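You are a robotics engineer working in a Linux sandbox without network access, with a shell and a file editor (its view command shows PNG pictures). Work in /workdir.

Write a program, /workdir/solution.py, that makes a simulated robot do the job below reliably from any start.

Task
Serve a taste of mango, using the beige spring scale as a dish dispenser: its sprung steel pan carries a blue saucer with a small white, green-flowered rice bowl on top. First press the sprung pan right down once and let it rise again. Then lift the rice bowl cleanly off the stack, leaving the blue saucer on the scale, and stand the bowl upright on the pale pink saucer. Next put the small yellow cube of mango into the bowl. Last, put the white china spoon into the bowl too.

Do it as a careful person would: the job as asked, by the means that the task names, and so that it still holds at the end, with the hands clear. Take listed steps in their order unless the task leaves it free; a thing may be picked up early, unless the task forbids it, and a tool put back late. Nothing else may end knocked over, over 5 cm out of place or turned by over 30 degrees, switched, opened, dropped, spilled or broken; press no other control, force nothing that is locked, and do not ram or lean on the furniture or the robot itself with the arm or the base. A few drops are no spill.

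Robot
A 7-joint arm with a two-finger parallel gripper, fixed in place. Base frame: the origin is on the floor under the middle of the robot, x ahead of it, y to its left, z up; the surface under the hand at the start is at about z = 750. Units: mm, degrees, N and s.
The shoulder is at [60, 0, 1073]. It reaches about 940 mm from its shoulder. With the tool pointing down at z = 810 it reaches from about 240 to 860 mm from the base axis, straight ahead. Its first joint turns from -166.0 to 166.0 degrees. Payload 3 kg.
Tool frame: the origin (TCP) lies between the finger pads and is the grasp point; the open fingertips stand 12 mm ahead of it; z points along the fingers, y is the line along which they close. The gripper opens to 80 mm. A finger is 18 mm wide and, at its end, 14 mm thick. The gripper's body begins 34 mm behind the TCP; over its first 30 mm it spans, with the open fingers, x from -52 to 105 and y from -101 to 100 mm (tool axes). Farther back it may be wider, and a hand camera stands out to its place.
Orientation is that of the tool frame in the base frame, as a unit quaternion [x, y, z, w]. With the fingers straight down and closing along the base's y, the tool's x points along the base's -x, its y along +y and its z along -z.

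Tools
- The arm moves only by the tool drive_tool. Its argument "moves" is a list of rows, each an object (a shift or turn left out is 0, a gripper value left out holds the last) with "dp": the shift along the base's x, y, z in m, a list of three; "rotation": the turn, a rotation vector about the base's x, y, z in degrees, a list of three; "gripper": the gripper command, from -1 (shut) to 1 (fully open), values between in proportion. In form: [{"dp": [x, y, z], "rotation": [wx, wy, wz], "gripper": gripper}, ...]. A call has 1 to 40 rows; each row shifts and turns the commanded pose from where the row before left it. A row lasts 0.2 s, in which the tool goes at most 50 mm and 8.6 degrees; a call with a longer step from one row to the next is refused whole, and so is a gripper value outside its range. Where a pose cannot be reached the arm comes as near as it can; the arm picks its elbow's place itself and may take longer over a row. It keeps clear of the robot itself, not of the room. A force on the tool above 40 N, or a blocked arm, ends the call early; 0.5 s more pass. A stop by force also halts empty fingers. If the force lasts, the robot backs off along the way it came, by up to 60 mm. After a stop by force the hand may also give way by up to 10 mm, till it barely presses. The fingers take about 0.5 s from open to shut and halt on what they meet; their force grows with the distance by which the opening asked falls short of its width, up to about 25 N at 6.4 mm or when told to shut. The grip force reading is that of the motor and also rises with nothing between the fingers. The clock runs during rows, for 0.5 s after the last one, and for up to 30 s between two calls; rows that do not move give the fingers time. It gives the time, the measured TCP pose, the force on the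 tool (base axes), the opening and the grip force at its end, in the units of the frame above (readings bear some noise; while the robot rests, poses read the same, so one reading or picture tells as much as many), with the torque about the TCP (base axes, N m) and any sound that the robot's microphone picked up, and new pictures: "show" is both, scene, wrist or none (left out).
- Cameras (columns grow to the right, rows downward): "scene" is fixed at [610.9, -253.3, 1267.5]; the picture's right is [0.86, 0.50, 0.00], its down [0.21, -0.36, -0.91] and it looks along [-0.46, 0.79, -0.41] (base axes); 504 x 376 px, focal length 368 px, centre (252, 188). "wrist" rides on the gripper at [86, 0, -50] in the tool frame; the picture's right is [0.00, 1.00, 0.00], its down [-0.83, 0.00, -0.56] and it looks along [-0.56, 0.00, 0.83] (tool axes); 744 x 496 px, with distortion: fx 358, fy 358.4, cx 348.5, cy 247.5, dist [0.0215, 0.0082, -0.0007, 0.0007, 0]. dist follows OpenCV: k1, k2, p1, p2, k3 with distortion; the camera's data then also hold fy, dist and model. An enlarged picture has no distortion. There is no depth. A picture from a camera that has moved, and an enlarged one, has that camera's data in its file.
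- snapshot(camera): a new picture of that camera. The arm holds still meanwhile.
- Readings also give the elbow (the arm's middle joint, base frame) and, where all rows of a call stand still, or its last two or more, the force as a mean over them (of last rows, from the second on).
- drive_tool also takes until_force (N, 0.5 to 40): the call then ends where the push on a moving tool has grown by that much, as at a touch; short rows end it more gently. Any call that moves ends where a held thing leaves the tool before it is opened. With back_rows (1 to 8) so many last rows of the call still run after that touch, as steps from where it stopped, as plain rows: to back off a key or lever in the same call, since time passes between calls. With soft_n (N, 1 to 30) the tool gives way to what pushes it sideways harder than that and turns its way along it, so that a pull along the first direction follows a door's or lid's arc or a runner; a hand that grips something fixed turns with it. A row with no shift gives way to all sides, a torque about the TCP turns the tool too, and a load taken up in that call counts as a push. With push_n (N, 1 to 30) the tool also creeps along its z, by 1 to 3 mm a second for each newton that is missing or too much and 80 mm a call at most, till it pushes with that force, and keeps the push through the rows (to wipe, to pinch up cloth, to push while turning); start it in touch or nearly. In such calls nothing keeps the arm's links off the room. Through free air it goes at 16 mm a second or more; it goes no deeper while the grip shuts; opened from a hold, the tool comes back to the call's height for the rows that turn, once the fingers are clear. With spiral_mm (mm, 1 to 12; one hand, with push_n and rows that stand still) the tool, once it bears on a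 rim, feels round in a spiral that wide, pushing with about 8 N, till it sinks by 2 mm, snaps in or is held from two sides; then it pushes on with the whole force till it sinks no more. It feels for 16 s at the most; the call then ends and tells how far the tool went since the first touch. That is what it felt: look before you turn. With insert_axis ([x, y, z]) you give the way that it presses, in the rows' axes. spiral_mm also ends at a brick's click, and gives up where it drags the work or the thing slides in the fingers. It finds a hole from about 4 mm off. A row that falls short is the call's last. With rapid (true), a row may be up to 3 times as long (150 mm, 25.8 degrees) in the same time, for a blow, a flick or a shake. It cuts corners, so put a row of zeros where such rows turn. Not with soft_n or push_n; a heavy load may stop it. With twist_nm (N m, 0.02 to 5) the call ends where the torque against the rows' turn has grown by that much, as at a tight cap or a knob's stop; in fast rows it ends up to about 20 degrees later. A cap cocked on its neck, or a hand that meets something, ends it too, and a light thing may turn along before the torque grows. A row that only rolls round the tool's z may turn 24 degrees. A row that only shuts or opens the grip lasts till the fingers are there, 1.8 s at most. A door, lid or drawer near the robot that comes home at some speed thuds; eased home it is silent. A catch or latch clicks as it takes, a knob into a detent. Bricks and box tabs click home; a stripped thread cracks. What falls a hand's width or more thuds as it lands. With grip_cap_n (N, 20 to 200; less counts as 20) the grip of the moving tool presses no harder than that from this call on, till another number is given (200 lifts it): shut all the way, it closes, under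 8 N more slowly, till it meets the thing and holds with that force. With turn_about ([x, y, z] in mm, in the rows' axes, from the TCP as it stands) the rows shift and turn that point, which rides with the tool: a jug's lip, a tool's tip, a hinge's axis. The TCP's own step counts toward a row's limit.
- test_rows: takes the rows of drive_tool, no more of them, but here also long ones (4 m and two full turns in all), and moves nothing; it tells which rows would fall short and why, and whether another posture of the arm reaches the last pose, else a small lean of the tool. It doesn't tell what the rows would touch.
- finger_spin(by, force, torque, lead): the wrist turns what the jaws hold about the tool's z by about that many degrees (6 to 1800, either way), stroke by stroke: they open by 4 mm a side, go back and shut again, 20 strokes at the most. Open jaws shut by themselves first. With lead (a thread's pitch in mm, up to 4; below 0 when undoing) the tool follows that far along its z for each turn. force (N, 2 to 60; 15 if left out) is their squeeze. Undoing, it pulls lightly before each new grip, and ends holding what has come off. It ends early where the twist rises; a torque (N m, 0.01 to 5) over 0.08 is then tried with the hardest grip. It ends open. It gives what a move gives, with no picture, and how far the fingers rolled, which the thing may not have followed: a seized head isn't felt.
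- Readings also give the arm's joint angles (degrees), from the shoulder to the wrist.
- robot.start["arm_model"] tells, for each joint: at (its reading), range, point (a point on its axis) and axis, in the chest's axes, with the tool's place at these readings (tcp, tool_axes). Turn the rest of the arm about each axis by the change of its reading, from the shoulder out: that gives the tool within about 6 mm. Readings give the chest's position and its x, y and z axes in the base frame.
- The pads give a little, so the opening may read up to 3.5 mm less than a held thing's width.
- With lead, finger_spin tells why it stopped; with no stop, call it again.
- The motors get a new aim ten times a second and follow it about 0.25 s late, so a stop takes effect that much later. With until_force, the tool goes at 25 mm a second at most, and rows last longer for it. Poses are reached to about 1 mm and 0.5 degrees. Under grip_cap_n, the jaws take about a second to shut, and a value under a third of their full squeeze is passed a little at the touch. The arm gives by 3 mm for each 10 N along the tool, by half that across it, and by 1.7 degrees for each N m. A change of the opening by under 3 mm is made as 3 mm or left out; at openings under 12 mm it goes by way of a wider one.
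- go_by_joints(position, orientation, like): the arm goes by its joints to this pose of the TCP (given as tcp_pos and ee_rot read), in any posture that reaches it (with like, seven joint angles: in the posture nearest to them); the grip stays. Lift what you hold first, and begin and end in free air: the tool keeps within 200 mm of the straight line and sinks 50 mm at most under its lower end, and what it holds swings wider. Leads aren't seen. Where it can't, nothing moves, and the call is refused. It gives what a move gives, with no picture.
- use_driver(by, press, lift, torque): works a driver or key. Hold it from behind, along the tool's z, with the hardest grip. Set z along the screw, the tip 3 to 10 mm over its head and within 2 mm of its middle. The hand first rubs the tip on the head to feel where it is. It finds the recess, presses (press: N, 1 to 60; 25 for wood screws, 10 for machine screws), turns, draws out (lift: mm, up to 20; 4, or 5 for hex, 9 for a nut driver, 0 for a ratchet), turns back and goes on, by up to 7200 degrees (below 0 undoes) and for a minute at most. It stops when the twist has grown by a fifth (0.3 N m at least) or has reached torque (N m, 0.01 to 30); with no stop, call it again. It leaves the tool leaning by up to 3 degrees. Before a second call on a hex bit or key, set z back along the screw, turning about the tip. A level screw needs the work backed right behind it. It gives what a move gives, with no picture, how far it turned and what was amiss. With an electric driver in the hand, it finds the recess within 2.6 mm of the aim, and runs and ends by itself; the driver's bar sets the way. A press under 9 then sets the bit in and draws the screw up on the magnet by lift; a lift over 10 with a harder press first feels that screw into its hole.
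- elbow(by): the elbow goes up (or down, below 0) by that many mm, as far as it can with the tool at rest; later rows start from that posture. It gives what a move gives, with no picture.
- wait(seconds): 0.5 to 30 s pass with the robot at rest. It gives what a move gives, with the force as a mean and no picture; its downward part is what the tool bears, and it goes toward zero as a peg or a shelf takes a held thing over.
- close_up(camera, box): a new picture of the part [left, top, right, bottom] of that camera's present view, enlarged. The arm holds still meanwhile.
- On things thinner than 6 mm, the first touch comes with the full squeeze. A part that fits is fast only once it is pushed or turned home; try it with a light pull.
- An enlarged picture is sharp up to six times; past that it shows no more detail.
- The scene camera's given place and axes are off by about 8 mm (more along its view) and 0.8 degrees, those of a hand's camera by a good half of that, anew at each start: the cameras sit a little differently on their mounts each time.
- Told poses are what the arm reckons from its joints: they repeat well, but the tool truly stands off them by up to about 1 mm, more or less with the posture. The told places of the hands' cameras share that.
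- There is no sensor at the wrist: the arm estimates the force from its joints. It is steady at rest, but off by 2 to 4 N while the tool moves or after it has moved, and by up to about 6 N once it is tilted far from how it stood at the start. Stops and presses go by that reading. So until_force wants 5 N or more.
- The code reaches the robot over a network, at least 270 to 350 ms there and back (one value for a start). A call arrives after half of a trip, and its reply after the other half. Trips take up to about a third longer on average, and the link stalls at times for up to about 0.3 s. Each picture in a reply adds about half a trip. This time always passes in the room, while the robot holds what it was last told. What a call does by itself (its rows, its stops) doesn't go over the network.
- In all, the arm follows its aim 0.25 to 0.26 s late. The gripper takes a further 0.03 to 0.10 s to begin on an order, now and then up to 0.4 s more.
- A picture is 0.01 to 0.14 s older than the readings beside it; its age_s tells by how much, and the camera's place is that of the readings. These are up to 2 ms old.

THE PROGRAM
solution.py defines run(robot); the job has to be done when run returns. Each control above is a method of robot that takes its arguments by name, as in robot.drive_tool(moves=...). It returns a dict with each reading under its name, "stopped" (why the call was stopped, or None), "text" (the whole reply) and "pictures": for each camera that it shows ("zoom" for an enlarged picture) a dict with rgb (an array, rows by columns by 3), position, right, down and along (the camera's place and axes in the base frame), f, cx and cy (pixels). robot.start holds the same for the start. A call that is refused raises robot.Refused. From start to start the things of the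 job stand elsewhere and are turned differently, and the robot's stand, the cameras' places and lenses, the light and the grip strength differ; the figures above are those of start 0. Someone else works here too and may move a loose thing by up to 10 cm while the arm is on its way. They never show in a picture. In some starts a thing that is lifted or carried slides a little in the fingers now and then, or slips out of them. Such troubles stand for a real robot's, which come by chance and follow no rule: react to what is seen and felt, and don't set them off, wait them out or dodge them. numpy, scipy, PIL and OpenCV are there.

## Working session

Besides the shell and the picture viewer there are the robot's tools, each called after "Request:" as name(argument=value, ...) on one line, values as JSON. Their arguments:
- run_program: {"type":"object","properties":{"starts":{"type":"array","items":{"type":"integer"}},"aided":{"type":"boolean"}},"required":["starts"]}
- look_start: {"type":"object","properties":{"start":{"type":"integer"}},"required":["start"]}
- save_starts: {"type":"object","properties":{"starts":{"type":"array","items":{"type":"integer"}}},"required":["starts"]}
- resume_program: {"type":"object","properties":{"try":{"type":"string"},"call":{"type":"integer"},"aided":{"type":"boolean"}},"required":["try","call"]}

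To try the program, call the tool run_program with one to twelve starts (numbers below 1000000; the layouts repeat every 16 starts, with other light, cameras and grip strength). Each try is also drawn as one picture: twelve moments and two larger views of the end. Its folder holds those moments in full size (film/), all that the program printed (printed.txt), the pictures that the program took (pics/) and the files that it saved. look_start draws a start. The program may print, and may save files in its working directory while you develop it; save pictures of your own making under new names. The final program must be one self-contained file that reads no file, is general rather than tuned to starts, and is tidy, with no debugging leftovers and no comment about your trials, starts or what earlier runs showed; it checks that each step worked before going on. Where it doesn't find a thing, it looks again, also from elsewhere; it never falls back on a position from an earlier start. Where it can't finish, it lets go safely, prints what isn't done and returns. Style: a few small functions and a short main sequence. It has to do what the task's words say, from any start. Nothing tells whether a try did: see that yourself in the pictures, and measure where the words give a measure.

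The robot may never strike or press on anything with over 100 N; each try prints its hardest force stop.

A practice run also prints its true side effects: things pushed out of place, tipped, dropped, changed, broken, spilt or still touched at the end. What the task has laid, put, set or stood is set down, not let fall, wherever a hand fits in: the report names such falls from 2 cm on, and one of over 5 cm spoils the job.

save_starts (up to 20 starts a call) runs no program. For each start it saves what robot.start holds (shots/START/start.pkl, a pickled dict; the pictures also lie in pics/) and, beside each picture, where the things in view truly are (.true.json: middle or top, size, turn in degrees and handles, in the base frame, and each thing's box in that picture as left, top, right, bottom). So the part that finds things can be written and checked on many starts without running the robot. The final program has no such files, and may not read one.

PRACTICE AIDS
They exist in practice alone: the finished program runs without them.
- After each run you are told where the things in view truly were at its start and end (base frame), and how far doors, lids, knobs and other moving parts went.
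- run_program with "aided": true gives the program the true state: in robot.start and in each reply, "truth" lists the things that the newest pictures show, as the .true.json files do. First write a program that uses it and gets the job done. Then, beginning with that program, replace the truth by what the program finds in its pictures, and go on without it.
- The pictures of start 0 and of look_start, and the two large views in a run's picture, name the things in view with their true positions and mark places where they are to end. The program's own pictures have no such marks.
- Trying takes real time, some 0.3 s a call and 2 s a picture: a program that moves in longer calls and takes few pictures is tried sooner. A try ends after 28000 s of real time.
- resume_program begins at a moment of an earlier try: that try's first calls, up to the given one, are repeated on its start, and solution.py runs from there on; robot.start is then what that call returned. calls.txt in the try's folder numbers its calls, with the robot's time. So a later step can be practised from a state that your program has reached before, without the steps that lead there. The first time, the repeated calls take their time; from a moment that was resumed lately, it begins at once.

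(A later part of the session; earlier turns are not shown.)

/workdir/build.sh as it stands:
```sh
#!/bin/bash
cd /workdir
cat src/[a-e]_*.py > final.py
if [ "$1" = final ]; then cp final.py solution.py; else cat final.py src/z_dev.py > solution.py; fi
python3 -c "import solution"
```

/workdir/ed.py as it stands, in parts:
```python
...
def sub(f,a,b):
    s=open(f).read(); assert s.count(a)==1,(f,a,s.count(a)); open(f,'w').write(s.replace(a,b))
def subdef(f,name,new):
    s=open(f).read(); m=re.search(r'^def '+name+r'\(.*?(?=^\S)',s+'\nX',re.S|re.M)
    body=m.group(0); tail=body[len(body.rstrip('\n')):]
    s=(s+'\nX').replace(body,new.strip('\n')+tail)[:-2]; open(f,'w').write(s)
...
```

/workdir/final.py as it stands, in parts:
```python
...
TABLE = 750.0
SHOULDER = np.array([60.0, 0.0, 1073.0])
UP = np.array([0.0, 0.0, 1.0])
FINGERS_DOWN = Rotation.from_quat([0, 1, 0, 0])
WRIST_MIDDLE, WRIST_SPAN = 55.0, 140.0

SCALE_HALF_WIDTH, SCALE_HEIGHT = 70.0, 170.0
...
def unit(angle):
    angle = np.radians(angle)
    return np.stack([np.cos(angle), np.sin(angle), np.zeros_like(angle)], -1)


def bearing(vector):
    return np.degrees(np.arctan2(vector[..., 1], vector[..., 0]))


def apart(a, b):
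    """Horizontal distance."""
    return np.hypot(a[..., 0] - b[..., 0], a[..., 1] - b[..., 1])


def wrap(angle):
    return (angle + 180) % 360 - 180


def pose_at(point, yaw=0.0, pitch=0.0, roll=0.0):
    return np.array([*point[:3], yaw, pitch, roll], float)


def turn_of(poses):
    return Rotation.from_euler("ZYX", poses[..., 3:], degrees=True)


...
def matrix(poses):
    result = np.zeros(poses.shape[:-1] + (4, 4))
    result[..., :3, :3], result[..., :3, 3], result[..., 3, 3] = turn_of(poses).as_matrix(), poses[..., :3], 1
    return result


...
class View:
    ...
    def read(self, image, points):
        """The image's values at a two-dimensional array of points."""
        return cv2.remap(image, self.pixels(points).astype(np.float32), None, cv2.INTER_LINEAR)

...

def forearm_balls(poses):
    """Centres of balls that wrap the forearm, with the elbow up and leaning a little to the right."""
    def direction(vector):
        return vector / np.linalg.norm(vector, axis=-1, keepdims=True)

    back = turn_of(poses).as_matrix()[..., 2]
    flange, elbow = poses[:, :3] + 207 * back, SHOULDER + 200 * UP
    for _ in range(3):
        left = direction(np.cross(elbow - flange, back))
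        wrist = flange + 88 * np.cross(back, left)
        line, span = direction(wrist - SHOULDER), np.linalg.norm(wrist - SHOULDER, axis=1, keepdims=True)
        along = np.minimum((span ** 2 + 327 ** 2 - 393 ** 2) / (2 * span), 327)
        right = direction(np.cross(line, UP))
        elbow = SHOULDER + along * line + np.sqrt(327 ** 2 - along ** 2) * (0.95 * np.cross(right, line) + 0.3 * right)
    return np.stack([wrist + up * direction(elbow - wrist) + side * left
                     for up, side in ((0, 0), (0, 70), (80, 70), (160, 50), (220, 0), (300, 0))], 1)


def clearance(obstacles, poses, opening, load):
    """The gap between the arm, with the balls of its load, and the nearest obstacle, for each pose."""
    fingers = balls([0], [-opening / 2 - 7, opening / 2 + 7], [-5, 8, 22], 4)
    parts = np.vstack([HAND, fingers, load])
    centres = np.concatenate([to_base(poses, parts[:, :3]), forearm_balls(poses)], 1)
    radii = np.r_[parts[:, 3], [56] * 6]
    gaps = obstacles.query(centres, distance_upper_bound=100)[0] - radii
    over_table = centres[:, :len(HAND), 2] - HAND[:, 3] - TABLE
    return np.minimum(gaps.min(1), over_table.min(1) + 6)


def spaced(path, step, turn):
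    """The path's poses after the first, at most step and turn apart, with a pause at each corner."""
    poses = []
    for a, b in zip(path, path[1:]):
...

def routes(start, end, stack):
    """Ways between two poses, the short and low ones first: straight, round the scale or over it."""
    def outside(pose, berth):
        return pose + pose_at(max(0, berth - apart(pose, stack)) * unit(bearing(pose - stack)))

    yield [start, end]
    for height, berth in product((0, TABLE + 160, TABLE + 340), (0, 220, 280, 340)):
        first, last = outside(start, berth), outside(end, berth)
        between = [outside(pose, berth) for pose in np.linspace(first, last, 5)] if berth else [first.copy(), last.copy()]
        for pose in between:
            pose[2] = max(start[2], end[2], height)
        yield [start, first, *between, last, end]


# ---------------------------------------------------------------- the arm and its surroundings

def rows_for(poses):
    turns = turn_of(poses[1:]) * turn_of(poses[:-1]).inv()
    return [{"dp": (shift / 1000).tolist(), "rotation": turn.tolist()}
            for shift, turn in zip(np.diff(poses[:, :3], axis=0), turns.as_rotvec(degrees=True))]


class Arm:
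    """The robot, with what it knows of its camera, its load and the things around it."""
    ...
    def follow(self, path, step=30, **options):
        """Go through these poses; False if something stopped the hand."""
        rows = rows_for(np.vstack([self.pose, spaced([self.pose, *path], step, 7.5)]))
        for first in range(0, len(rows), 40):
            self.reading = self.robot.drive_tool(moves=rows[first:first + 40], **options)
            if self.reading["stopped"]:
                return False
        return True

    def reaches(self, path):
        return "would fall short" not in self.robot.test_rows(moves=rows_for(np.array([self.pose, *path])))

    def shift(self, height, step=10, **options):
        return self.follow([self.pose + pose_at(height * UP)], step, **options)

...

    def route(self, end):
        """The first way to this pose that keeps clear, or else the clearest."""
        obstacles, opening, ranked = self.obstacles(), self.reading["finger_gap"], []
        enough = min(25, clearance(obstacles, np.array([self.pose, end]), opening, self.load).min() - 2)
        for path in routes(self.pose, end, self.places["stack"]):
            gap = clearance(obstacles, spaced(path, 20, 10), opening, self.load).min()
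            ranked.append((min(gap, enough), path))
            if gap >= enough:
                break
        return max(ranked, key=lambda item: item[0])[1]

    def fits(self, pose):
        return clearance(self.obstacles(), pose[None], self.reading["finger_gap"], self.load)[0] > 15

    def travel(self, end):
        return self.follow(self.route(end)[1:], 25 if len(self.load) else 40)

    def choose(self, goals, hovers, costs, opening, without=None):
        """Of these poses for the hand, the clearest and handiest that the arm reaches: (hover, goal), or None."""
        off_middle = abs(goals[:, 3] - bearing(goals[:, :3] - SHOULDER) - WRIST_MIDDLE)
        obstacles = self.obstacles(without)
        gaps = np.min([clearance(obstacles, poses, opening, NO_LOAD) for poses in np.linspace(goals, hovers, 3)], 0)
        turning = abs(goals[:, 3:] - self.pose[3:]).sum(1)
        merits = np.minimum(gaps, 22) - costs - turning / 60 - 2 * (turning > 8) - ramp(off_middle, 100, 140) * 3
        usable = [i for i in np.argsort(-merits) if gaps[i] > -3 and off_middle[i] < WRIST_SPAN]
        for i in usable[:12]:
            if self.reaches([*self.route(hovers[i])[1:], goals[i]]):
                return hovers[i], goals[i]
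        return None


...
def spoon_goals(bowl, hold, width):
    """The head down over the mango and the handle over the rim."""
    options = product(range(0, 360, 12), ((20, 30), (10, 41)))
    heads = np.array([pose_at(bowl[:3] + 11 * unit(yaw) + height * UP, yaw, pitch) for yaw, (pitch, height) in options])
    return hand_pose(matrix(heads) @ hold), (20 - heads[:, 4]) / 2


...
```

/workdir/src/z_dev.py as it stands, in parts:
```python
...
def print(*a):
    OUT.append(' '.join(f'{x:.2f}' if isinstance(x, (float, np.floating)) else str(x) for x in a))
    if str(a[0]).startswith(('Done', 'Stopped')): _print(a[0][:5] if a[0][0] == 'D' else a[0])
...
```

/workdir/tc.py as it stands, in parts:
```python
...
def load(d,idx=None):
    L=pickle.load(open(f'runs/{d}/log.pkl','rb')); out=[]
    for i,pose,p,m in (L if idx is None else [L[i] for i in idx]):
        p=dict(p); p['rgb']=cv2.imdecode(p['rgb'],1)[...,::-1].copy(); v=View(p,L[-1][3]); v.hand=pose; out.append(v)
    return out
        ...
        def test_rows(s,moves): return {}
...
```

View /workdir/runs/054_start300009/film.png

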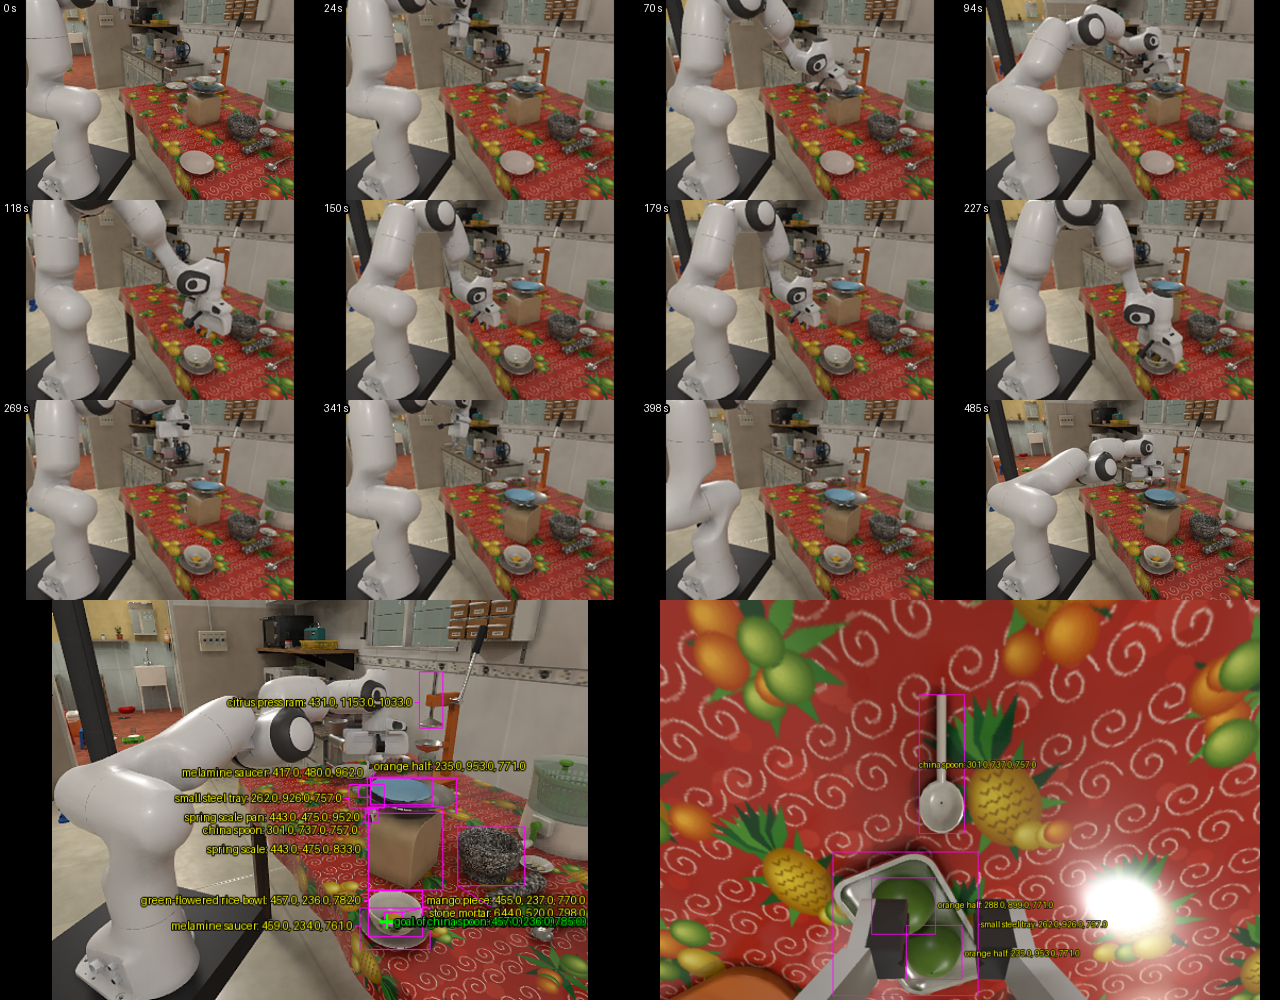

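```bash
cd /workdir && cat src/z_dev.py sheet.py lg.sh ed.py; ls runs/054_start300009 runs/054_start300009/film; ls runs/054_start300009/pics | wc -l; awk '{printf "%s:%s:%s ", $1,int($2),substr($4,1,2)}' runs/054_start300009/calls.txt
```

```text
# ---- development logging
import pickle, time, re
np.set_printoptions(precision=1, suppress=True, linewidth=200)
LOG, OUT, NOTES = [], [], []
def _wrap(owner, name, show):
    fn = getattr(owner, name) if owner else globals()[name]
    def inner(*a, **k):
        r = fn(*a, **k); m = show(r, *a, **k)
        if m: OUT.append(m)
        return r
    setattr(owner, name, inner) if owner else globals().__setitem__(name, inner)
_print = print
def print(*a):
    OUT.append(' '.join(f'{x:.2f}' if isinstance(x, (float, np.floating)) else str(x) for x in a))
    if str(a[0]).startswith(('Done', 'Stopped')): _print(a[0][:5] if a[0][0] == 'D' else a[0])
_names = {id(t.outline): f'{k}{i if k == "mango" else ""}' for k, v in STANCES.items() for i, (t, _) in enumerate(v)}
def _look(r, arm):
    p = dict(r.picture); p['rgb'] = cv2.imencode('.jpg', p['rgb'][..., ::-1], [1, 97])[1]
    LOG.append((len(LOG), arm.pose, p, arm.mount.copy())); return f'look #{len(LOG) - 1}'
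def _state(arm):
    r = arm.reading; s = r['stopped'] or ''
    if 'left the tool' in s: NOTES.append(f"SLIP z{arm.pose[2]:.0f}")
    elif s and 'as much as was asked' not in s: NOTES.append(s[:60])
    return f"F {r['ft_force']} gap {r['finger_gap']} {r['gripper_force']} q {np.round(r['joint angles']).astype(int)} el {np.round(r['elbow']).astype(int)} {r.get('heard') or ''} {s[:75]}"
_wrap(Arm, 'look', _look)
_wrap(Arm, 'follow', lambda r, arm, path, *a, **k: f"t{arm.reading['clock']} go({len(path)}) {path[-1]} err {(arm.pose - path[-1])[:3]} " + _state(arm))
_wrap(Arm, 'raise_elbow', lambda r, arm: f"t{arm.reading['clock']} elbow " + _state(arm))
_wrap(Arm, 'grip', lambda r, arm, *o, **k: f"grip {o[-1]:.1f}: {arm.reading['finger_gap']} {arm.reading['gripper_force']}")
_wrap(Arm, 'choose', lambda r, arm, g, h, c, o, w=None: "choose NONE" if r is None else f"choose {r[1]} gap {clearance(arm.obstacles(w), r[1][None], o, NO_LOAD)}")
_wrap(None, 'search', lambda r, v, th, c, reach: r and f"  search {_names[id(th.outline)]} {reach}: " + '; '.join(f'{p[:4]} {s:.2f}' for p, s in r[:2]))
_wrap(None, 'survey', lambda r, arm: f"SURVEY {arm.mount} {arm.places}")
def _step(n):
    def show(r, arm, item, *a):
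        ok = r is not None and bool(np.any(r))
        if not ok: NOTES.append(f'{n} {item.name} no')
        return f"== {n} {item.name}: {ok}"
    return show
for _n in ('pick', 'put', 'is_served'): _wrap(None, _n, _step(_n))
_wrap(None, 'locate', lambda r, arm, name: NOTES.append(f'locate {name}') or f"== located {name} {arm.places[name]}")
_wrap(None, 'slid_hold', lambda r, v, h, name, hold: None if r is hold else NOTES.append(f'slid {name}'))
_run = run
def run(robot):
    try: _run(robot)
    finally:
        pickle.dump(LOG, open('log.pkl', 'wb')); open('out.txt', 'w').write('\n'.join(OUT) + '\n')
        if NOTES: _print(', '.join(NOTES))
import sys,pickle,cv2,numpy as np
d=sys.argv[1]; L=pickle.load(open(f'runs/{d}/log.pkl','rb')); ims=[]
for i in map(int,sys.argv[2:]):
    im=cv2.imdecode(L[i][2]['rgb'],1); cv2.putText(im,str(i),(5,25),0,0.9,(0,255,0),2); ims.append(im)
n=2 if len(ims)>1 else 1
while len(ims)%n: ims.append(ims[0]*0)
cv2.imwrite('v/a.png',np.vstack([np.hstack(ims[i:i+n]) for i in range(0,len(ims),n)]))
#!/bin/bash
# lg.sh run pattern nlines
awk "/$2/{f=1} f" runs/$1/out.txt | sed -E 's/ err \[[^]]*\]//; s/ q \[[^]]*\] el \[[^]]*\]//; s/ +/ /g; s/joints allow.*//; s/stopped in row/STOP/; s/the force on the tool changed by as much as was asked.*/touch/' | cut -c1-${4:-190} | head -${3:-40}
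import re
def sub(f,a,b):
    s=open(f).read(); assert s.count(a)==1,(f,a,s.count(a)); open(f,'w').write(s.replace(a,b))
def subdef(f,name,new):
    s=open(f).read(); m=re.search(r'^def '+name+r'\(.*?(?=^\S)',s+'\nX',re.S|re.M)
    body=m.group(0); tail=body[len(body.rstrip('\n')):]
    s=(s+'\nX').replace(body,new.strip('\n')+tail)[:-2]; open(f,'w').write(s)
A,B,C,D,E='src/a_head.py','src/b_vision.py','src/c_plan.py','src/d_arm.py','src/e_job.py'
runs/054_start300009:
calls.txt
film
film.png
pics
printed.txt
solution.py

runs/054_start300009/film:
00_0s.png
01_24s.png
02_70s.png
03_94s.png
04_118s.png
05_150s.png
06_179s.png
07_227s.png
08_269s.png
09_341s.png
10_398s.png
11_485s.png
74
1:0:te 2:2:te 3:5:dr 4:5:sn 5:9:dr 6:10:sn 7:12:dr 8:13:sn 9:18:dr 10:18:sn 11:22:dr 12:22:sn 13:24:el 14:56:dr 15:59:dr 16:59:sn 17:64:dr 18:67:dr 19:69:dr 20:70:dr 21:71:dr 22:73:dr 23:74:dr 24:78:dr 25:79:dr 26:80:dr 27:81:sn 28:83:dr 29:83:te 30:85:dr 31:86:sn 32:87:te 33:88:dr 34:92:dr 35:94:dr 36:97:dr 37:97:te 38:104:dr 39:104:sn 40:106:te 41:107:dr 42:109:dr 43:112:dr 44:113:dr 45:116:dr 46:116:te 47:118:dr 48:118:sn 49:122:dr 50:122:sn 51:125:dr 52:125:te 53:128:dr 54:128:sn 55:130:te 56:131:dr 57:136:dr 58:138:dr 59:140:dr 60:143:dr 61:145:dr 62:147:dr 63:150:dr 64:152:dr 65:154:dr 66:157:dr 67:159:dr 68:161:dr 69:164:dr 70:166:dr 71:168:dr 72:171:dr 73:174:dr 74:176:dr 75:178:dr 76:180:dr 77:183:dr 78:185:dr 79:187:dr 80:189:dr 81:192:dr 82:194:dr 83:197:dr 84:199:dr 85:201:dr 86:204:dr 87:206:dr 88:208:dr 89:211:dr 90:213:dr 91:214:te 92:219:dr 93:219:sn 94:220:te 95:221:dr 96:224:dr 97:226:dr 98:228:dr 99:230:dr 100:231:te 101:232:dr 102:232:sn 103:235:dr 104:235:te 105:242:dr 106:242:sn 107:244:te 108:245:dr 109:249:dr 110:250:dr 111:252:dr 112:255:dr 113:256:dr 114:259:dr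 115:259:sn 116:263:dr 117:264:sn 118:268:dr 119:269:sn 120:272:dr 121:273:sn 122:274:el 123:279:te 124:279:te 125:279:te 126:280:te 127:280:te 128:280:te 129:281:te 130:281:te 131:282:te 132:282:te 133:282:te 134:286:dr 135:286:sn 136:288:te 137:288:te 138:289:te 139:289:te 140:289:te 141:290:te 142:290:te 143:291:te 144:291:te 145:291:te 146:292:dr 147:296:dr 148:298:dr 149:301:dr 150:301:te 151:302:te 152:302:te 153:303:te 154:303:te 155:303:te 156:304:te 157:304:te 158:305:te 159:305:te 160:305:te 161:306:te 162:307:dr 163:307:sn 164:309:dr 165:309:sn 166:310:dr 167:313:dr 168:313:sn 169:318:dr 170:318:sn 171:322:dr 172:323:sn 173:327:dr 174:327:sn 175:328:el 176:341:te 177:341:te 178:341:te 179:342:te 180:342:te 181:342:te 182:343:te 183:343:te 184:343:te 185:344:te 186:344:te 187:344:te 188:347:dr 189:347:sn 190:348:te 191:348:te 192:349:te 193:349:te 194:350:te 195:350:te 196:350:te 197:351:te 198:351:te 199:352:te 200:352:te 201:352:te 202:355:dr 203:356:sn 204:357:te 205:357:te 206:358:te 207:358:te 208:358:te 209:359:te 210:359:te 211:359:te 212:360:te 213:360:te 214:361:te 215:361:te 216:362:dr 217:362:sn 218:364:te 219:364:te 220:364:te 221:365:te 222:365:te 223:365:te 224:366:te 225:366:te 226:366:te 227:367:te 228:367:te 229:368:te 230:369:dr 231:369:sn 232:370:te 233:371:te 234:371:te 235:371:te 236:372:te 237:372:te 238:373:te 239:373:te 240:373:te 241:374:te 242:374:te 243:374:te 244:375:dr 245:376:sn 246:377:te 247:377:te 248:378:te 249:378:te 250:378:te 251:379:te 252:379:te 253:379:te 254:380:te 255:380:te 256:381:te 257:381:te 258:382:dr 259:383:sn 260:384:te 261:384:te 262:385:te 263:385:te 264:385:te 265:386:te 266:386:te 267:386:te 268:387:te 269:387:te 270:387:te 271:388:te 272:389:dr 273:389:sn 274:390:te 275:391:te 276:391:te 277:392:te 278:392:te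 279:392:te 280:393:te 281:393:te 282:393:te 283:394:te 284:394:te 285:394:te 286:396:dr 287:396:sn 288:397:te 289:398:te 290:398:te 291:398:te 292:399:te 293:399:te 294:400:te 295:400:te 296:400:te 297:401:te 298:401:te 299:401:te 300:402:dr 301:403:sn 302:406:dr 303:408:dr 304:417:dr 305:426:dr 306:434:dr 307:443:dr 308:452:dr 309:461:dr 310:470:dr 311:478:dr 312:480:dr 313:483:dr 314:484:dr 
```

```bash
cd /workdir && ls runs/054_start300009/pics | tr '\n' ' '; cat runs/054_start300009/pics/$(ls runs/054_start300009/pics | grep json | sed -n 20p); python3 - <<'EOF'
import json,glob,cv2,numpy as np
fs=sorted(glob.glob('/workdir/runs/054_start300009/pics/*.png'))
for i,f in enumerate(fs):
    d=json.load(open(f[:-4]+'.json')); print(i,f.split('/')[-1],np.round(d['position']),np.round(d['along'],2))
EOF
```

```text
000_scene.json 000_scene.png 000_wrist.json 000_wrist.png 005_wrist.json 005_wrist.png 007_wrist.json 007_wrist.png 010_wrist.json 010_wrist.png 013_wrist.json 013_wrist.png 015_wrist.json 015_wrist.png 021_wrist.json 021_wrist.png 035_wrist.json 035_wrist.png 040_wrist.json 040_wrist.png 051_wrist.json 051_wrist.png 062_wrist.json 062_wrist.png 064_wrist.json 064_wrist.png 069_wrist.json 069_wrist.png 117_wrist.json 117_wrist.png 127_wrist.json 127_wrist.png 132_wrist.json 132_wrist.png 142_wrist.json 142_wrist.png 144_wrist.json 144_wrist.png 147_wrist.json 147_wrist.png 149_wrist.json 149_wrist.png 164_wrist.json 164_wrist.png 193_wrist.json 193_wrist.png 195_wrist.json 195_wrist.png 198_wrist.json 198_wrist.png 201_wrist.json 201_wrist.png 203_wrist.json 203_wrist.png 205_wrist.json 205_wrist.png 221_wrist.json 221_wrist.png 235_wrist.json 235_wrist.png 250_wrist.json 250_wrist.png 264_wrist.json 264_wrist.png 278_wrist.json 278_wrist.png 293_wrist.json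 293_wrist.png 307_wrist.json 307_wrist.png 321_wrist.json 321_wrist.png 336_wrist.json 336_wrist.png {"position": [320.5, 515.2, 1263.0], "right": [-0.6239, -0.7815, -0.0013], "down": [-0.7392, 0.5897, 0.3253], "along": [-0.2535, 0.2039, -0.9456], "f": 358.0, "cx": 348.5, "cy": 247.5, "fy": 358.4, "dist": [0.0215, 0.0082, -0.0007, 0.0007, 0], "model": "radial", "age_s": 0.037}0 000_scene.png [ 530. -388. 1305.] [-0.3   0.87 -0.38]
1 000_wrist.png [ -71.  533. 1375.] [ 0.56 -0.   -0.83]
2 005_wrist.png [ 268.  402. 1280.] [ 0.31  0.47 -0.83]
3 007_wrist.png [ 481.  168. 1262.] [ 0.12  0.3  -0.95]
4 010_wrist.png [ 223.  347. 1256.] [ 0.37  0.18 -0.91]
5 013_wrist.png [ 324.  515. 1263.] [-0.26  0.2  -0.95]
6 015_wrist.png [ -15.  507. 1262.] [ 0.23  0.24 -0.94]
7 021_wrist.png [ 308.  469. 1081.] [ 0.45  0.67 -0.59]
8 035_wrist.png [ 310.  468. 1080.] [ 0.45  0.68 -0.58]
9 040_wrist.png [ 328.  593. 1117.] [ 0.46  0.38 -0.8 ]
10 051_wrist.png [360. 190. 890.] [ 0.47  0.38 -0.8 ]
11 062_wrist.png [426. 183. 959.] [ 0.24  0.42 -0.87]
12 064_wrist.png [ 223.  347. 1256.] [ 0.37  0.18 -0.91]
13 069_wrist.png [196. 383. 898.] [ 0.28  0.49 -0.82]
14 117_wrist.png [412. 161. 903.] [ 0.28  0.49 -0.83]
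15 127_wrist.png [424. 184. 959.] [ 0.25  0.42 -0.87]
16 132_wrist.png [278. 644. 889.] [-0.28  0.48 -0.83]
17 142_wrist.png [ 262.  647. 1221.] [-0.28  0.49 -0.83]
18 144_wrist.png [ 224.  346. 1254.] [ 0.36  0.19 -0.91]
19 147_wrist.png [ 320.  515. 1263.] [-0.25  0.2  -0.95]
20 149_wrist.png [ -15.  508. 1260.] [ 0.23  0.24 -0.94]
21 164_wrist.png [310. 672. 903.] [-0.14  0.38 -0.91]
22 193_wrist.png [306. 673. 904.] [-0.13  0.39 -0.91]
23 195_wrist.png [304. 674. 906.] [-0.13  0.39 -0.91]
24 198_wrist.png [379. 518. 909.] [-0.04  0.38 -0.93]
25 201_wrist.png [ 228.  343. 1254.] [ 0.37  0.2  -0.91]
26 203_wrist.png [ 322.  515. 1261.] [-0.26  0.21 -0.94]
27 205_wrist.png [ -15.  508. 1262.] [ 0.23  0.23 -0.95]
28 221_wrist.png [ -84.  436. 1373.] [ 0.23  0.23 -0.95]
29 235_wrist.png [-125.  393. 1438.] [ 0.23  0.23 -0.95]
30 250_wrist.png [-125.  393. 1438.] [ 0.23  0.23 -0.95]
31 264_wrist.png [-125.  393. 1438.] [ 0.23  0.23 -0.95]
32 278_wrist.png [-125.  393. 1438.] [ 0.23  0.23 -0.95]
33 293_wrist.png [-125.  393. 1438.] [ 0.23  0.23 -0.95]
34 307_wrist.png [-125.  393. 1438.] [ 0.23  0.23 -0.95]
35 321_wrist.png [-125.  393. 1438.] [ 0.23  0.23 -0.95]
36 336_wrist.png [-125.  393. 1438.] [ 0.23  0.23 -0.95]
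```

```bash
cd /workdir && python3 - <<'EOF'
import cv2,numpy as np
ims=[]
for n in (132,142,147,164,193,195,198,201,221):
    im=cv2.imread(f'runs/054_start300009/pics/{n}_wrist.png'); im=cv2.resize(im,(558,372),interpolation=cv2.INTER_AREA); cv2.putText(im,str(n),(5,25),0,0.9,(0,255,0),2); ims.append(im)
cv2.imwrite('v/a.png',np.vstack([np.hstack(ims[i:i+3]) for i in range(0,9,3)]))
EOF
```

```text
(no output)
```

View /workdir/v/a.png

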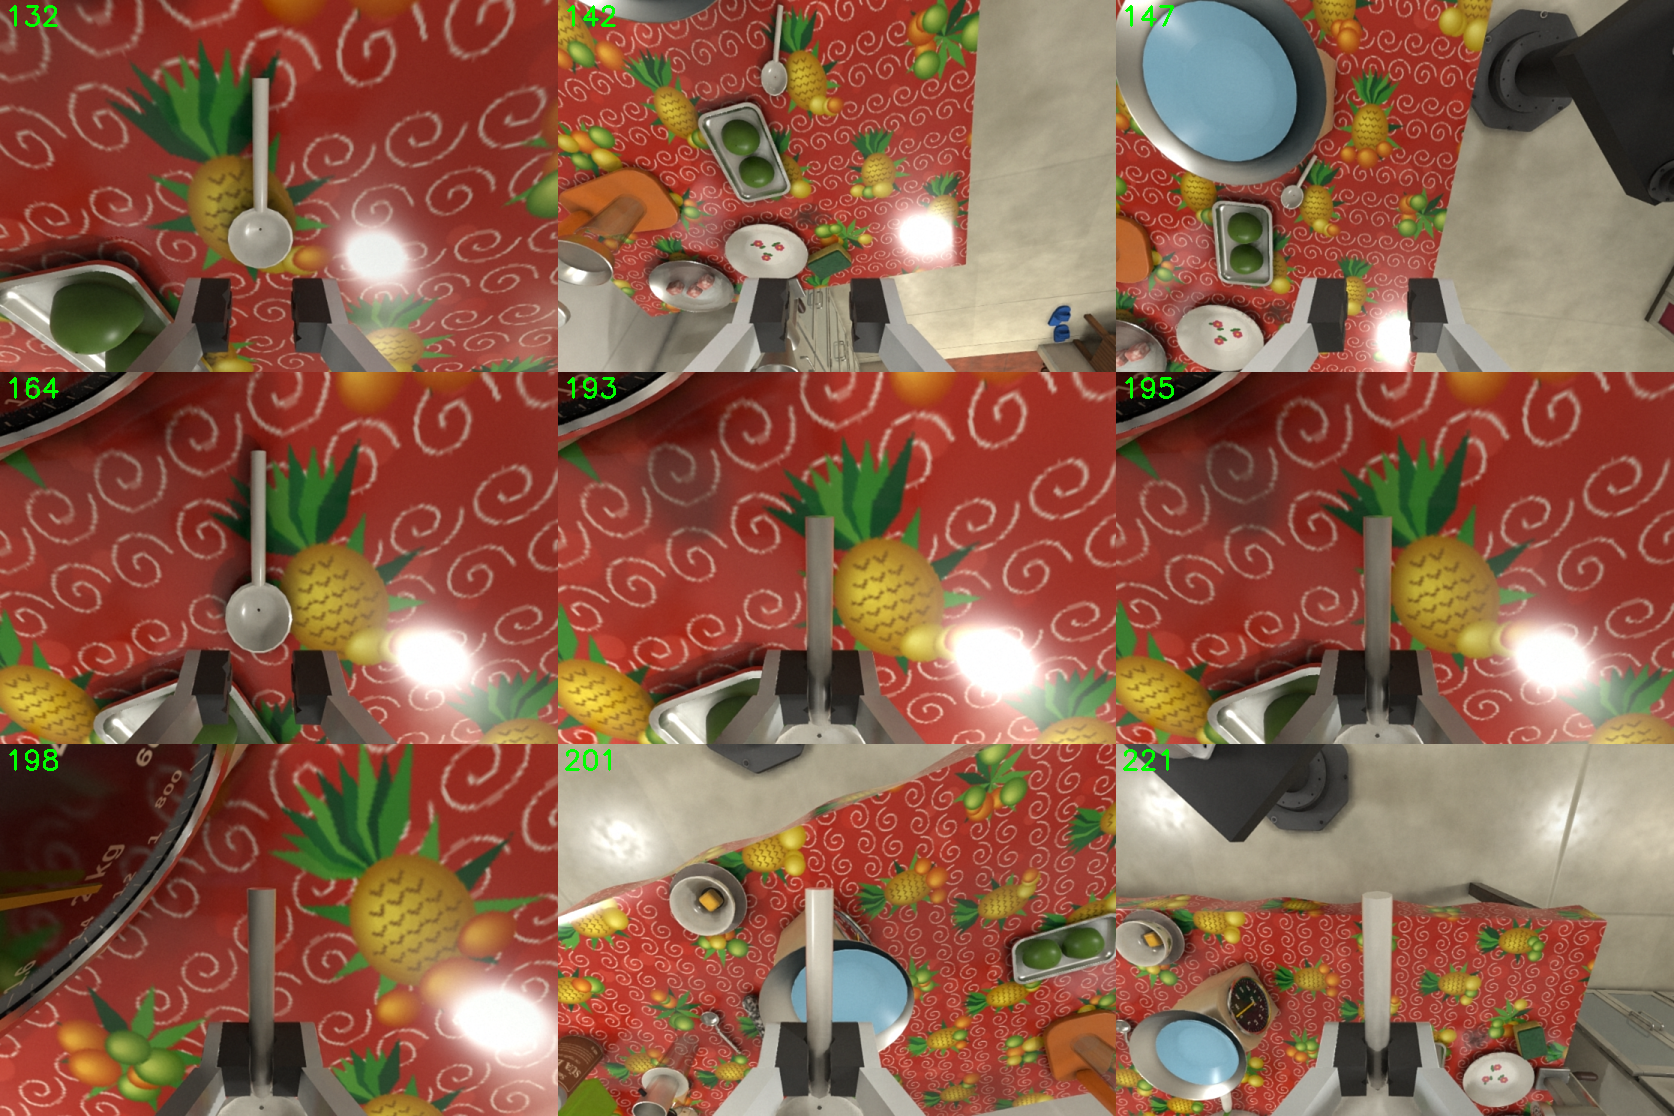

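```bash
cd /workdir && ./build.sh
```

```text
(no output)
```

Request:
run_program(starts=[300009], aided=true)

```text
start 300009: the program ran to its end; ended at 291 s after 128 calls; force stops 0; side effects: none; picture: runs/055_start300009/film.png
truly, at the start (base frame, mm): spring scale pan middle [424.0, 636.0, 951.0], slid to 2.2 (shut 0.0, open 22.0); green-flowered rice bowl middle [424.0, 636.0, 979.0], turned -135.0 degrees; melamine saucer middle [458.0, 233.0, 761.0], turned 48.0 degrees; mango piece middle [241.0, 459.0, 762.0], turned 62.0 degrees; china spoon middle [234.0, 723.0, 757.0], turned 120.0 degrees; melamine saucer middle [424.0, 636.0, 958.0], turned -135.0 degrees
truly, at the end (base frame, mm): spring scale pan middle [424.0, 637.0, 952.0], slid to 0.6 (shut 0.0, open 22.0); green-flowered rice bowl middle [457.0, 234.0, 782.0], turned -133.0 degrees; melamine saucer middle [458.0, 233.0, 761.0], turned 47.0 degrees; mango piece middle [462.0, 234.0, 770.0], turned 53.0 degrees; china spoon middle [455.0, 213.0, 802.0], turned 110.0 degrees; melamine saucer middle [424.0, 636.0, 960.0], turned -135.0 degrees
truly, parts that move: spring scale pan slides from 0 (shut) to 22 (open) mm: 2.2 at the start, 0.6 to 22 on the way, 0.6 at the end; spring scale needle turns from 0 (shut) to 360 (open) degrees: 35.2 at the start, 35.2 to 35.2 on the way, 35.2 at the end; salad spinner crank turns from 0 (shut) to 360 (open) degrees: 0 at the start, 0 to 0 on the way, 0 at the end
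Done:
```

```bash
cd /workdir && awk '/== is_served mango/{f=1} f' runs/055_start300009/out.txt | sed -E 's/ +/ /g' | cut -c1-290 | head -60
```

```text
== is_served mango: True
grip 22.0: 22.5 0.0
choose [235.7 717.3 763. 120.5 0. 0. ] gap [25.1]
t250.3 go(8) [235.7 717.3 838. 120.5 0. 0. ] err [-1.4 0. -0.3] F [-1.0, 0.4, -1.2] gap 22.5 0.0 q [ 78 50 -2 77 2 53 -45] el [ 125 288 1212] 
look #14
 search spoon 130: [213.4 754.5 750. 120.2] 0.88; [339.9 892.7 750. 291.6] 0.37
choose [235. 717.4 763. 120.2 0. 0. ] gap [26.3]
t253.4 go(1) [235. 717.4 838. 120.2 0. 0. ] err [ 1.1 0.2 -0.3] F [-0.5, -0.8, -0.8] gap 22.5 0.0 q [ 78 50 -2 77 2 53 -45] el [ 125 289 1211] 
t257.3 go(1) [235. 717.4 763. 120.2 0. 0. ] err [-0.7 0.5 0.1] F [0.1, -0.9, 1.9] gap 22.5 0.0 q [ 78 58 -2 74 2 47 -44] el [ 130 304 1169] 
grip 0.0: 7.1 35.2
t261.8 go(1) [235. 717.4 838. 120.2 0. 0. ] err [-0.2 -0.3 -0.6] F [0.2, -0.6, -1.5] gap 7.1 34.7 q [ 77 50 -1 78 1 52 -44] el [ 127 287 1213] 
== pick spoon: True
choose [467.8 213.3 810.7 119.7 19.9 -0.3] gap [22.]
t273.0 go(8) [467.8 213.3 854.7 119.7 19.9 -0.3] err [0. 0.6 0.8] F [-0.2, 0.1, -0.2] gap 7.1 35.3 q [ 61 11 -29 143 -29 31 -62] el [ 160 96 1369] 
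look #15
 search bowl 130: [455. 234. 754. 0.] 0.53; [352.1 191.3 754. 0. ] 0.22
 search bowl 130: [455. 234.3 750. 0. ] 0.33; [465.8 216.6 750. 0. ] 0.27
choose [467. 212.7 810.7 119.7 19.9 -0.3] gap [22.]
t275.6 go(1) [467. 212.7 854.7 119.7 19.9 -0.3] err [-0. -0.4 -0.2] F [-0.2, 0.3, 0.7] gap 7.1 34.6 q [ 61 11 -29 144 -30 30 -62] el [ 160 96 1369] 
t277.6 go(1) [467. 212.7 824.7 119.7 19.9 -0.3] err [ 0.2 -0. 0.4] F [-0.6, 1.5, 0.4] gap 7.1 35.0 q [ 60 16 -28 143 -28 26 -61] el [ 175 118 1355] 
t280.6 go(1) [467. 212.7 807.7 119.7 19.9 -0.3] err [0.7 1.3 2.4] F [-0.8, -1.2, 1.3] gap 7.1 35.3 q [ 59 19 -28 143 -29 23 -60] el [ 182 129 1347] stopped in row 9: the force on the tool changed by as much as was asked; th
grip 19.1: 19.1 0.0
t284.4 go(1) [467.6 213.6 884.9 120. 20. -0.2] err [-0.2 -0.7 -0.3] F [0.0, 0.5, -3.7] gap 19.1 0.0 q [ 60 6 -28 144 -30 35 -63] el [ 147 72 1379] 
== put spoon: True
choose [444. 253.1 900. 120. 5. 0. ] gap [85.1]
t286.2 go(1) [444. 253.1 900. 120. 5. 0. ] err [-0.1 0.6 0.5] F [-0.5, -1.1, -0.2] gap 19.1 0.1 q [ 58 3 -24 144 -7 34 -80] el [ 136 59 1385] 
look #16
 search bowl 130: [455.4 233.8 754. 0. ] 0.96; [469.5 214.5 754. 0. ] 0.15
 search bowl 130: [456.3 235.2 750. 0. ] 0.45; [465.8 212.5 750. 0. ] 0.15
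== is_served spoon: True
Done: the bowl stands on the pink saucer with the mango and the spoon in it.
t291.0 go(1) [ 292.7 380.4 1190. 26.4 10. 0. ] err [ 0.2 -0. 0.2] F [0.6, 0.4, -0.3] gap 19.1 0.0 q [ 62 -15 -5 116 4 88 31] el [ 64 -6 1400] 
```

```bash
cd /workdir && cat final.py > solution.py && cat >> solution.py <<'EOF'

np.set_printoptions(precision=1, suppress=True, linewidth=200)
def run(robot):
    arm=Arm(robot); r=robot.start
    print(arm.pose, r['joint angles'], r['elbow'], r['finger_gap'], r['ft_force'], (r['stopped'] or '')[:300])
    p=arm.pose
    for name,path in dict(up=[p+pose_at(110*UP)], up2=[p+pose_at(260*UP)], back=[p+pose_at(-100*unit(p[3])+110*UP)], out=[p+pose_at(60*unit(170))], inw=[p+pose_at(-60*unit(bearing(p)))]).items():
        print(name, robot.test_rows(moves=rows_for(np.array([p,*path])))['text'][:400] if False else robot.test_rows(moves=rows_for(np.array([p,*path]))))
    arm.shift(110); r=arm.reading
    print(arm.pose, r['joint angles'], r['elbow'], r['ft_force'], r['stopped'], r['text'][:700])
EOF
```

```text
(no output)
```

Request:
resume_program(try="054_start300009", call=149, aided=true)

```text
start 300009: the program ran to its end; ended at 306 s after 6 calls; force stops 0; side effects: china spoon table1 is still touched; picture: runs/056_start300009/film.png
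truly, at the start (base frame, mm): spring scale pan middle [424.0, 636.0, 951.0], slid to 2.2 (shut 0.0, open 22.0); green-flowered rice bowl middle [424.0, 636.0, 979.0], turned -135.0 degrees; melamine saucer middle [458.0, 233.0, 761.0], turned 48.0 degrees; mango piece middle [241.0, 459.0, 762.0], turned 62.0 degrees; china spoon middle [234.0, 723.0, 757.0], turned 120.0 degrees; melamine saucer middle [424.0, 636.0, 958.0], turned -135.0 degrees
truly, at the end (base frame, mm): spring scale pan middle [425.0, 637.0, 952.0], slid to 0.6 (shut 0.0, open 22.0); green-flowered rice bowl middle [457.0, 236.0, 782.0], turned -133.0 degrees; melamine saucer middle [459.0, 234.0, 761.0], turned 48.0 degrees; mango piece middle [455.0, 237.0, 770.0], turned 61.0 degrees; china spoon middle [283.0, 748.0, 911.0], turned 110.0 degrees; melamine saucer middle [426.0, 636.0, 960.0], turned -135.0 degrees; spring scale needle middle [377.0, 680.0, 857.0], turned to 10.2 degrees (shut 0.0, open 360.0); spring scale middle [425.0, 637.0, 833.0], turned -136.0 degrees; orange half middle [288.0, 899.0, 771.0], turned -135.0 degrees; small steel tray middle [262.0, 926.0, 757.0], turned -135.0 degrees; orange half middle [235.0, 953.0, 771.0], turned -135.0 degrees; stone mortar middle [636.0, 523.0, 798.0], turned -135.0 degrees; drinking glass middle [431.0, 1153.0, 819.0], turned -135.0 degrees
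truly, parts that move: spring scale pan slides from 0 (shut) to 22 (open) mm: 2.2 at the start, 0.6 to 22 on the way, 0.6 at the end; salad spinner crank turns from 0 (shut) to 360 (open) degrees: 0 at the start, 0 to 0 on the way, 0 at the end; spring scale needle turns from 0 (shut) to 360 (open) degrees: 10.2 at the start, 10.2 to 10.2 on the way, 10.2 at the end
xis': [0.0, 0.0, -1.0], 'now': 0.6, 'shut_open': [0.0, 22.0]}, {'name': 'green-flowered rice bowl', 'centre': [457.0, 236.0, 782.0], 'size': [108.0, 103.0, 56.0], 'yaw': -133.0, 'tilt': 0, 'foot_top_z': [754.0, 810.0]}, {'name': 'melamine saucer', 'centre': [459.0, 234.0, 761.0], 'size': [140.0, 133.0, 22.0], 'yaw': 48.0, 'tilt': 0, 'foot_top_z': [750.0, 772.0]}, {'name': 'mango piece', 'centre': [455.0, 237.0, 770.0], 'size': [32.0, 28.0, 24.0], 'yaw': 61.0, 'tilt': 0, 'foot_top_z': [758.0, 782.0]}, {'name': 'china spoon', 'centre': [284.0, 750.0, 832.0], 'size': [125.0, 42.0, 15.0], 'yaw': 110.0, 'tilt': 1, 'foot_top_z': [824.0, 839.0]}, {'name': 'melamine saucer', 'centre': [424.0, 637.0, 960.0], 'size': [150.0, 143.0, 22.0], 'yaw': -135.0, 'tilt': 0, 'foot_top_z': [948.0, 971.0]}, {'name': 'orange half', 'centre': [288.0, 899.0, 771.0], 'size': [72.0, 72.0, 33.0], 'yaw': -135.0, 'tilt': 0, 'foot_top_z': [754.0, 787.0]}, {'name': 'spring scale', 'centre': [424.0, 637.0, 833.0], 'size': [160.0, 120.0, 165.0], 'yaw': -135.0, 'tilt': 0, 'foot_top_z': [750.0, 915.0]}, {'name': 'small steel tray', 'centre': [262.0, 926.0, 757.0], 'size': [110.0, 190.0, 14.0], 'yaw': -135.0, 'tilt': 0, 'foot_top_z': [750.0, 764.0]}, {'name': 'orange half', 'centre': [235.0, 953.0, 771.0], 'size': [72.0, 72.0, 33.0], 'yaw': -135.0, 'tilt': 0, 'foot_top_z': [754.0, 787.0]}, {'name': 'stone mortar', 'centre': [636.0, 523.0, 798.0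], 'size': [150.0, 143.0, 96.0], 'yaw': -135.0, 'tilt': 0, 'foot_top_z': [750.0, 846.0]}, {'name': 'drinking glass', 'centre': [431.0, 1153.0, 819.0], 'size': [72.0, 68.0, 105.0], 'yaw': -135.0, 'tilt': 0, 'foot_top_z': [766.0, 871.0]}, {'name': 'flowered plate', 'centre': [124.0, 1149.0, 761.0], 'size': [200.0, 190.0, 23.0], 'yaw': -135.0, 'tilt': 0, 'foot_top_z': [750.0, 773.0]}], 'pictures': {}}
[284.9 742.2 918.3 109.8   9.9  -0.2] [75.7, 71.3, -3.7, 25.4, -2.4, 91.4, -35.3] [145.9, 314.0, 1097.0] [1.1, -0.5, -0.7] None clock: 305.7
tcp_pos: [284.9, 742.2, 918.3]
ee_rot: [0.815, -0.573, 0.072, 0.048]
ft_force: [1.1, -0.5, -0.7]
ft_torque: [0.28, 0.05, 0.0]
finger_gap: 7.1
gripper_force: 35.2
joint angles: [75.7, 71.3, -3.7, 25.4, -2.4, 91.4, -35.3]
elbow: [145.9, 314.0, 1097.0]
out of reach, approached as far as the arm can: row 9 (row 9: the arm is stretched; short by 10.0 mm and 0.0 degrees)
joints allow a turn about the tool's z of: [160.0, -170.0]
chest position: [0.1, -0.0, 1072.9]
chest axes: [[1.0, 0.0, 0.0], [0.0, 1.0, 0.0], [0.0, 0.0, 1.0]]
```

```bash
cd /workdir && cp -r src src_054 && cat > e10.py <<'EOF'
from ed import *
sub(A,'WRIST_MIDDLE, WRIST_SPAN = 55.0, 140.0\n','UPPER_ARM, FOREARM = 327.0, 393.0\nWRIST_MIDDLE, WRIST_SPAN = 55.0, 140.0\n')
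subdef(C,'forearm_balls','''
def direction(vector):
    return vector / np.linalg.norm(vector, axis=-1, keepdims=True)


def arm_joints(poses):
    """The wrist, its axis and the elbow for these poses, with the elbow up and leaning a little to the right."""
    back = turn_of(poses).as_matrix()[..., 2]
    flange, elbow = poses[:, :3] + 207 * back, SHOULDER + 200 * UP
    for _ in range(3):
        left = direction(np.cross(elbow - flange, back))
        wrist = flange + 88 * np.cross(back, left)
        line, span = direction(wrist - SHOULDER), np.linalg.norm(wrist - SHOULDER, axis=1, keepdims=True)
        along = np.minimum((span ** 2 + UPPER_ARM ** 2 - FOREARM ** 2) / (2 * span), UPPER_ARM)
        right = direction(np.cross(line, UP))
        elbow = SHOULDER + along * line + np.sqrt(UPPER_ARM ** 2 - along ** 2) * (0.95 * np.cross(right, line) + 0.3 * right)
    return wrist, left, elbow


def spare_reach(poses):
    """How far the arm is from being fully stretched."""
    return UPPER_ARM + FOREARM - np.linalg.norm(arm_joints(poses)[0] - SHOULDER, axis=1)


def forearm_balls(poses):
    """Centres of balls that wrap the forearm."""
    wrist, left, elbow = arm_joints(poses)
    return np.stack([wrist + up * direction(elbow - wrist) + side * left
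                     for up, side in ((0, 0), (0, 70), (80, 70), (160, 50), (220, 0), (300, 0))], 1)
''')
subdef(C,'routes','''
def routes(start, end, stack):
    """Ways between two poses, the short and low ones first: straight, round the scale or over it."""
    def outside(pose, berth):
        return pose + pose_at(max(0, berth - apart(pose, stack)) * unit(bearing(pose - stack)))

    yield [start, end]
    heights = sorted({max(start[2], end[2], height) for height in (0, TABLE + 160, TABLE + 340)})
    for height, berth, spare in product(heights, (0, 220, 280, 340), (8, 40)):
        first, last = outside(start, berth), outside(end, berth)
        between = [outside(pose, berth) for pose in np.linspace(first, last, 5 if berth else 2)]
        corners = np.array([first, *between, last])
        corners[1:-1, 2] = height
        corners[:, :3] -= np.maximum(spare - spare_reach(corners), 0)[:, None] * unit(bearing(corners[:, :3] - SHOULDER))
        yield [start, *corners, end]
''')
sub(D,'''        """Go through these poses; False if something stopped the hand."""
        rows = rows_for(np.vstack([self.pose, spaced([self.pose, *path], step, 7.5)]))
        for first in range(0, len(rows), 40):
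            self.reading = self.robot.drive_tool(moves=rows[first:first + 40], **options)
            if self.reading["stopped"]:
                return False
        return True
''','''        """Go through these poses; False if something stopped the hand or it fell short."""
        poses = np.vstack([self.pose, spaced([self.pose, *path], step, 7.5)])
        for first in range(0, len(poses) - 1, 40):
            stretch = poses[first:first + 41]
            self.reading = self.robot.drive_tool(moves=rows_for(stretch), **options)
            miss = self.pose - stretch[-1]
            if self.reading["stopped"] or np.linalg.norm(miss[:3]) > 8 or abs(wrap(miss[3:])).max() > 4:
                return False
        return True
''')
s=open(D).read(); a=s.index('    def route('); b=s.index('    def fits(')
s=s[:a]+'''    def route(self, end, *onward):
        """The first clear way to this pose, or else a tight one, that the arm can follow; or None."""
        obstacles, opening = self.obstacles(), self.reading["finger_gap"]
        enough = min(25, clearance(obstacles, np.array([self.pose, end]), opening, self.load).min() - 2)
        paths = [path for path in routes(self.pose, end, self.places["stack"]) if spare_reach(spaced(path, 20, 10)).min() > 0]
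        gaps = np.minimum([clearance(obstacles, spaced(path, 20, 10), opening, self.load).min() for path in paths], enough)
        for i in np.argsort(-gaps, kind="stable")[:4]:
            if gaps[i] > min(enough, 5) - 10 and self.reaches([*paths[i][1:], *onward]):
                return paths[i][1:]
        return None

'''+s[b:]
open(D,'w').write(s)
sub(D,'''        return self.follow(self.route(end)[1:], 25 if len(self.load) else 40)
''','''        path = self.route(end)
        return path is not None and self.follow(path, 25 if len(self.load) else 40)
''')
sub(D,'''        usable = [i for i in np.argsort(-merits) if gaps[i] > -3 and off_middle[i] < WRIST_SPAN]
        for i in usable[:12]:
            if self.reaches([*self.route(hovers[i])[1:], goals[i]]):
''','''        usable = (gaps > -3) & (off_middle < WRIST_SPAN) & (np.minimum(spare_reach(goals), spare_reach(hovers)) > 4)
        for i in [i for i in np.argsort(-merits) if usable[i]][:60]:
            if self.route(hovers[i], goals[i]):
''')
EOF
python3 e10.py && ./build.sh && python3 - <<'EOF'
import pickle,numpy as np
s=pickle.load(open('/workdir/shots/0/start.pkl','rb'))
m=s['arm_model']; print(m if len(str(m))<2000 else str(m)[:2000])
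EOF
grep -n "turn_of\|def \|def(" exp_slip2.py | head -20
```

```text
{'at': [57.23, -12.15, 1.17, 107.13, 0.25, 85.01, 58.36], 'range': [[-164.0, 164.0], [-99.0, 99.0], [-164.0, 164.0], [6.0, 174.0], [-164.0, 164.0], [-33.0, 179.0], [-209.0, 119.0]], 'point': [[60.0, 0.0, 0.0], [60.0, 0.0, 0.0], [24.0, -55.9, 308.9], [66.2, 12.8, 326.3], [270.4, 344.7, 375.1], [270.4, 344.7, 375.1], [316.6, 419.6, 268.2]], 'axis': [[0.0, 0.0, 1.0], [-0.8408, 0.5413, 0.0], [-0.1139, -0.177, 0.9776], [-0.8514, 0.5245, -0.0043], [0.5228, 0.848, -0.0868], [-0.8512, 0.5248, 0.0], [0.0001, 0.0002, -1.0]], 'slides': [False, False, False, False, False, False, False], 'tcp': [316.6, 419.6, 168.2], 'tool_axes': [[-1.0, 0.0002, -0.0001], [0.0002, 1.0, 0.0002], [0.0001, 0.0002, -1.0]]}
3:def spoon(r):
6:def run(robot):
```

```bash
cd /workdir && python3 - <<'EOF'
from ed import *
sub(C,'for height, berth, spare in product(heights, (0, 220, 280, 340), (8, 40)):','for height, berth in product(heights, (0, 220, 280, 340)):')
sub(C,'np.maximum(spare - spare_reach(corners), 0)','np.maximum(25 - spare_reach(corners), 0)')
EOF
./build.sh && cat final.py > solution.py && cat >> solution.py <<'EOF'

np.set_printoptions(precision=1, suppress=True, linewidth=200)
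def run(robot):
    arm=Arm(robot); r=robot.start
    print(arm.pose, r['joint angles'], r['elbow'], r['finger_gap'])
    hold=matrix(pose_at([-43,0,14],0,10,0))
    goals,costs=spoon_goals(pose_at([457,236,754]),hold,7)
    for g in goals[0:24:4]:
        h=g+pose_at(44*UP); t=robot.test_rows(moves=rows_for(np.array([arm.pose,h,g])))
        print(g, spare_reach(h[None]), (t['text'] if isinstance(t,dict) else t)[:260])
    print(type(t), list(t)[:8] if isinstance(t,dict) else '')
EOF
```

```text
(no output)
```

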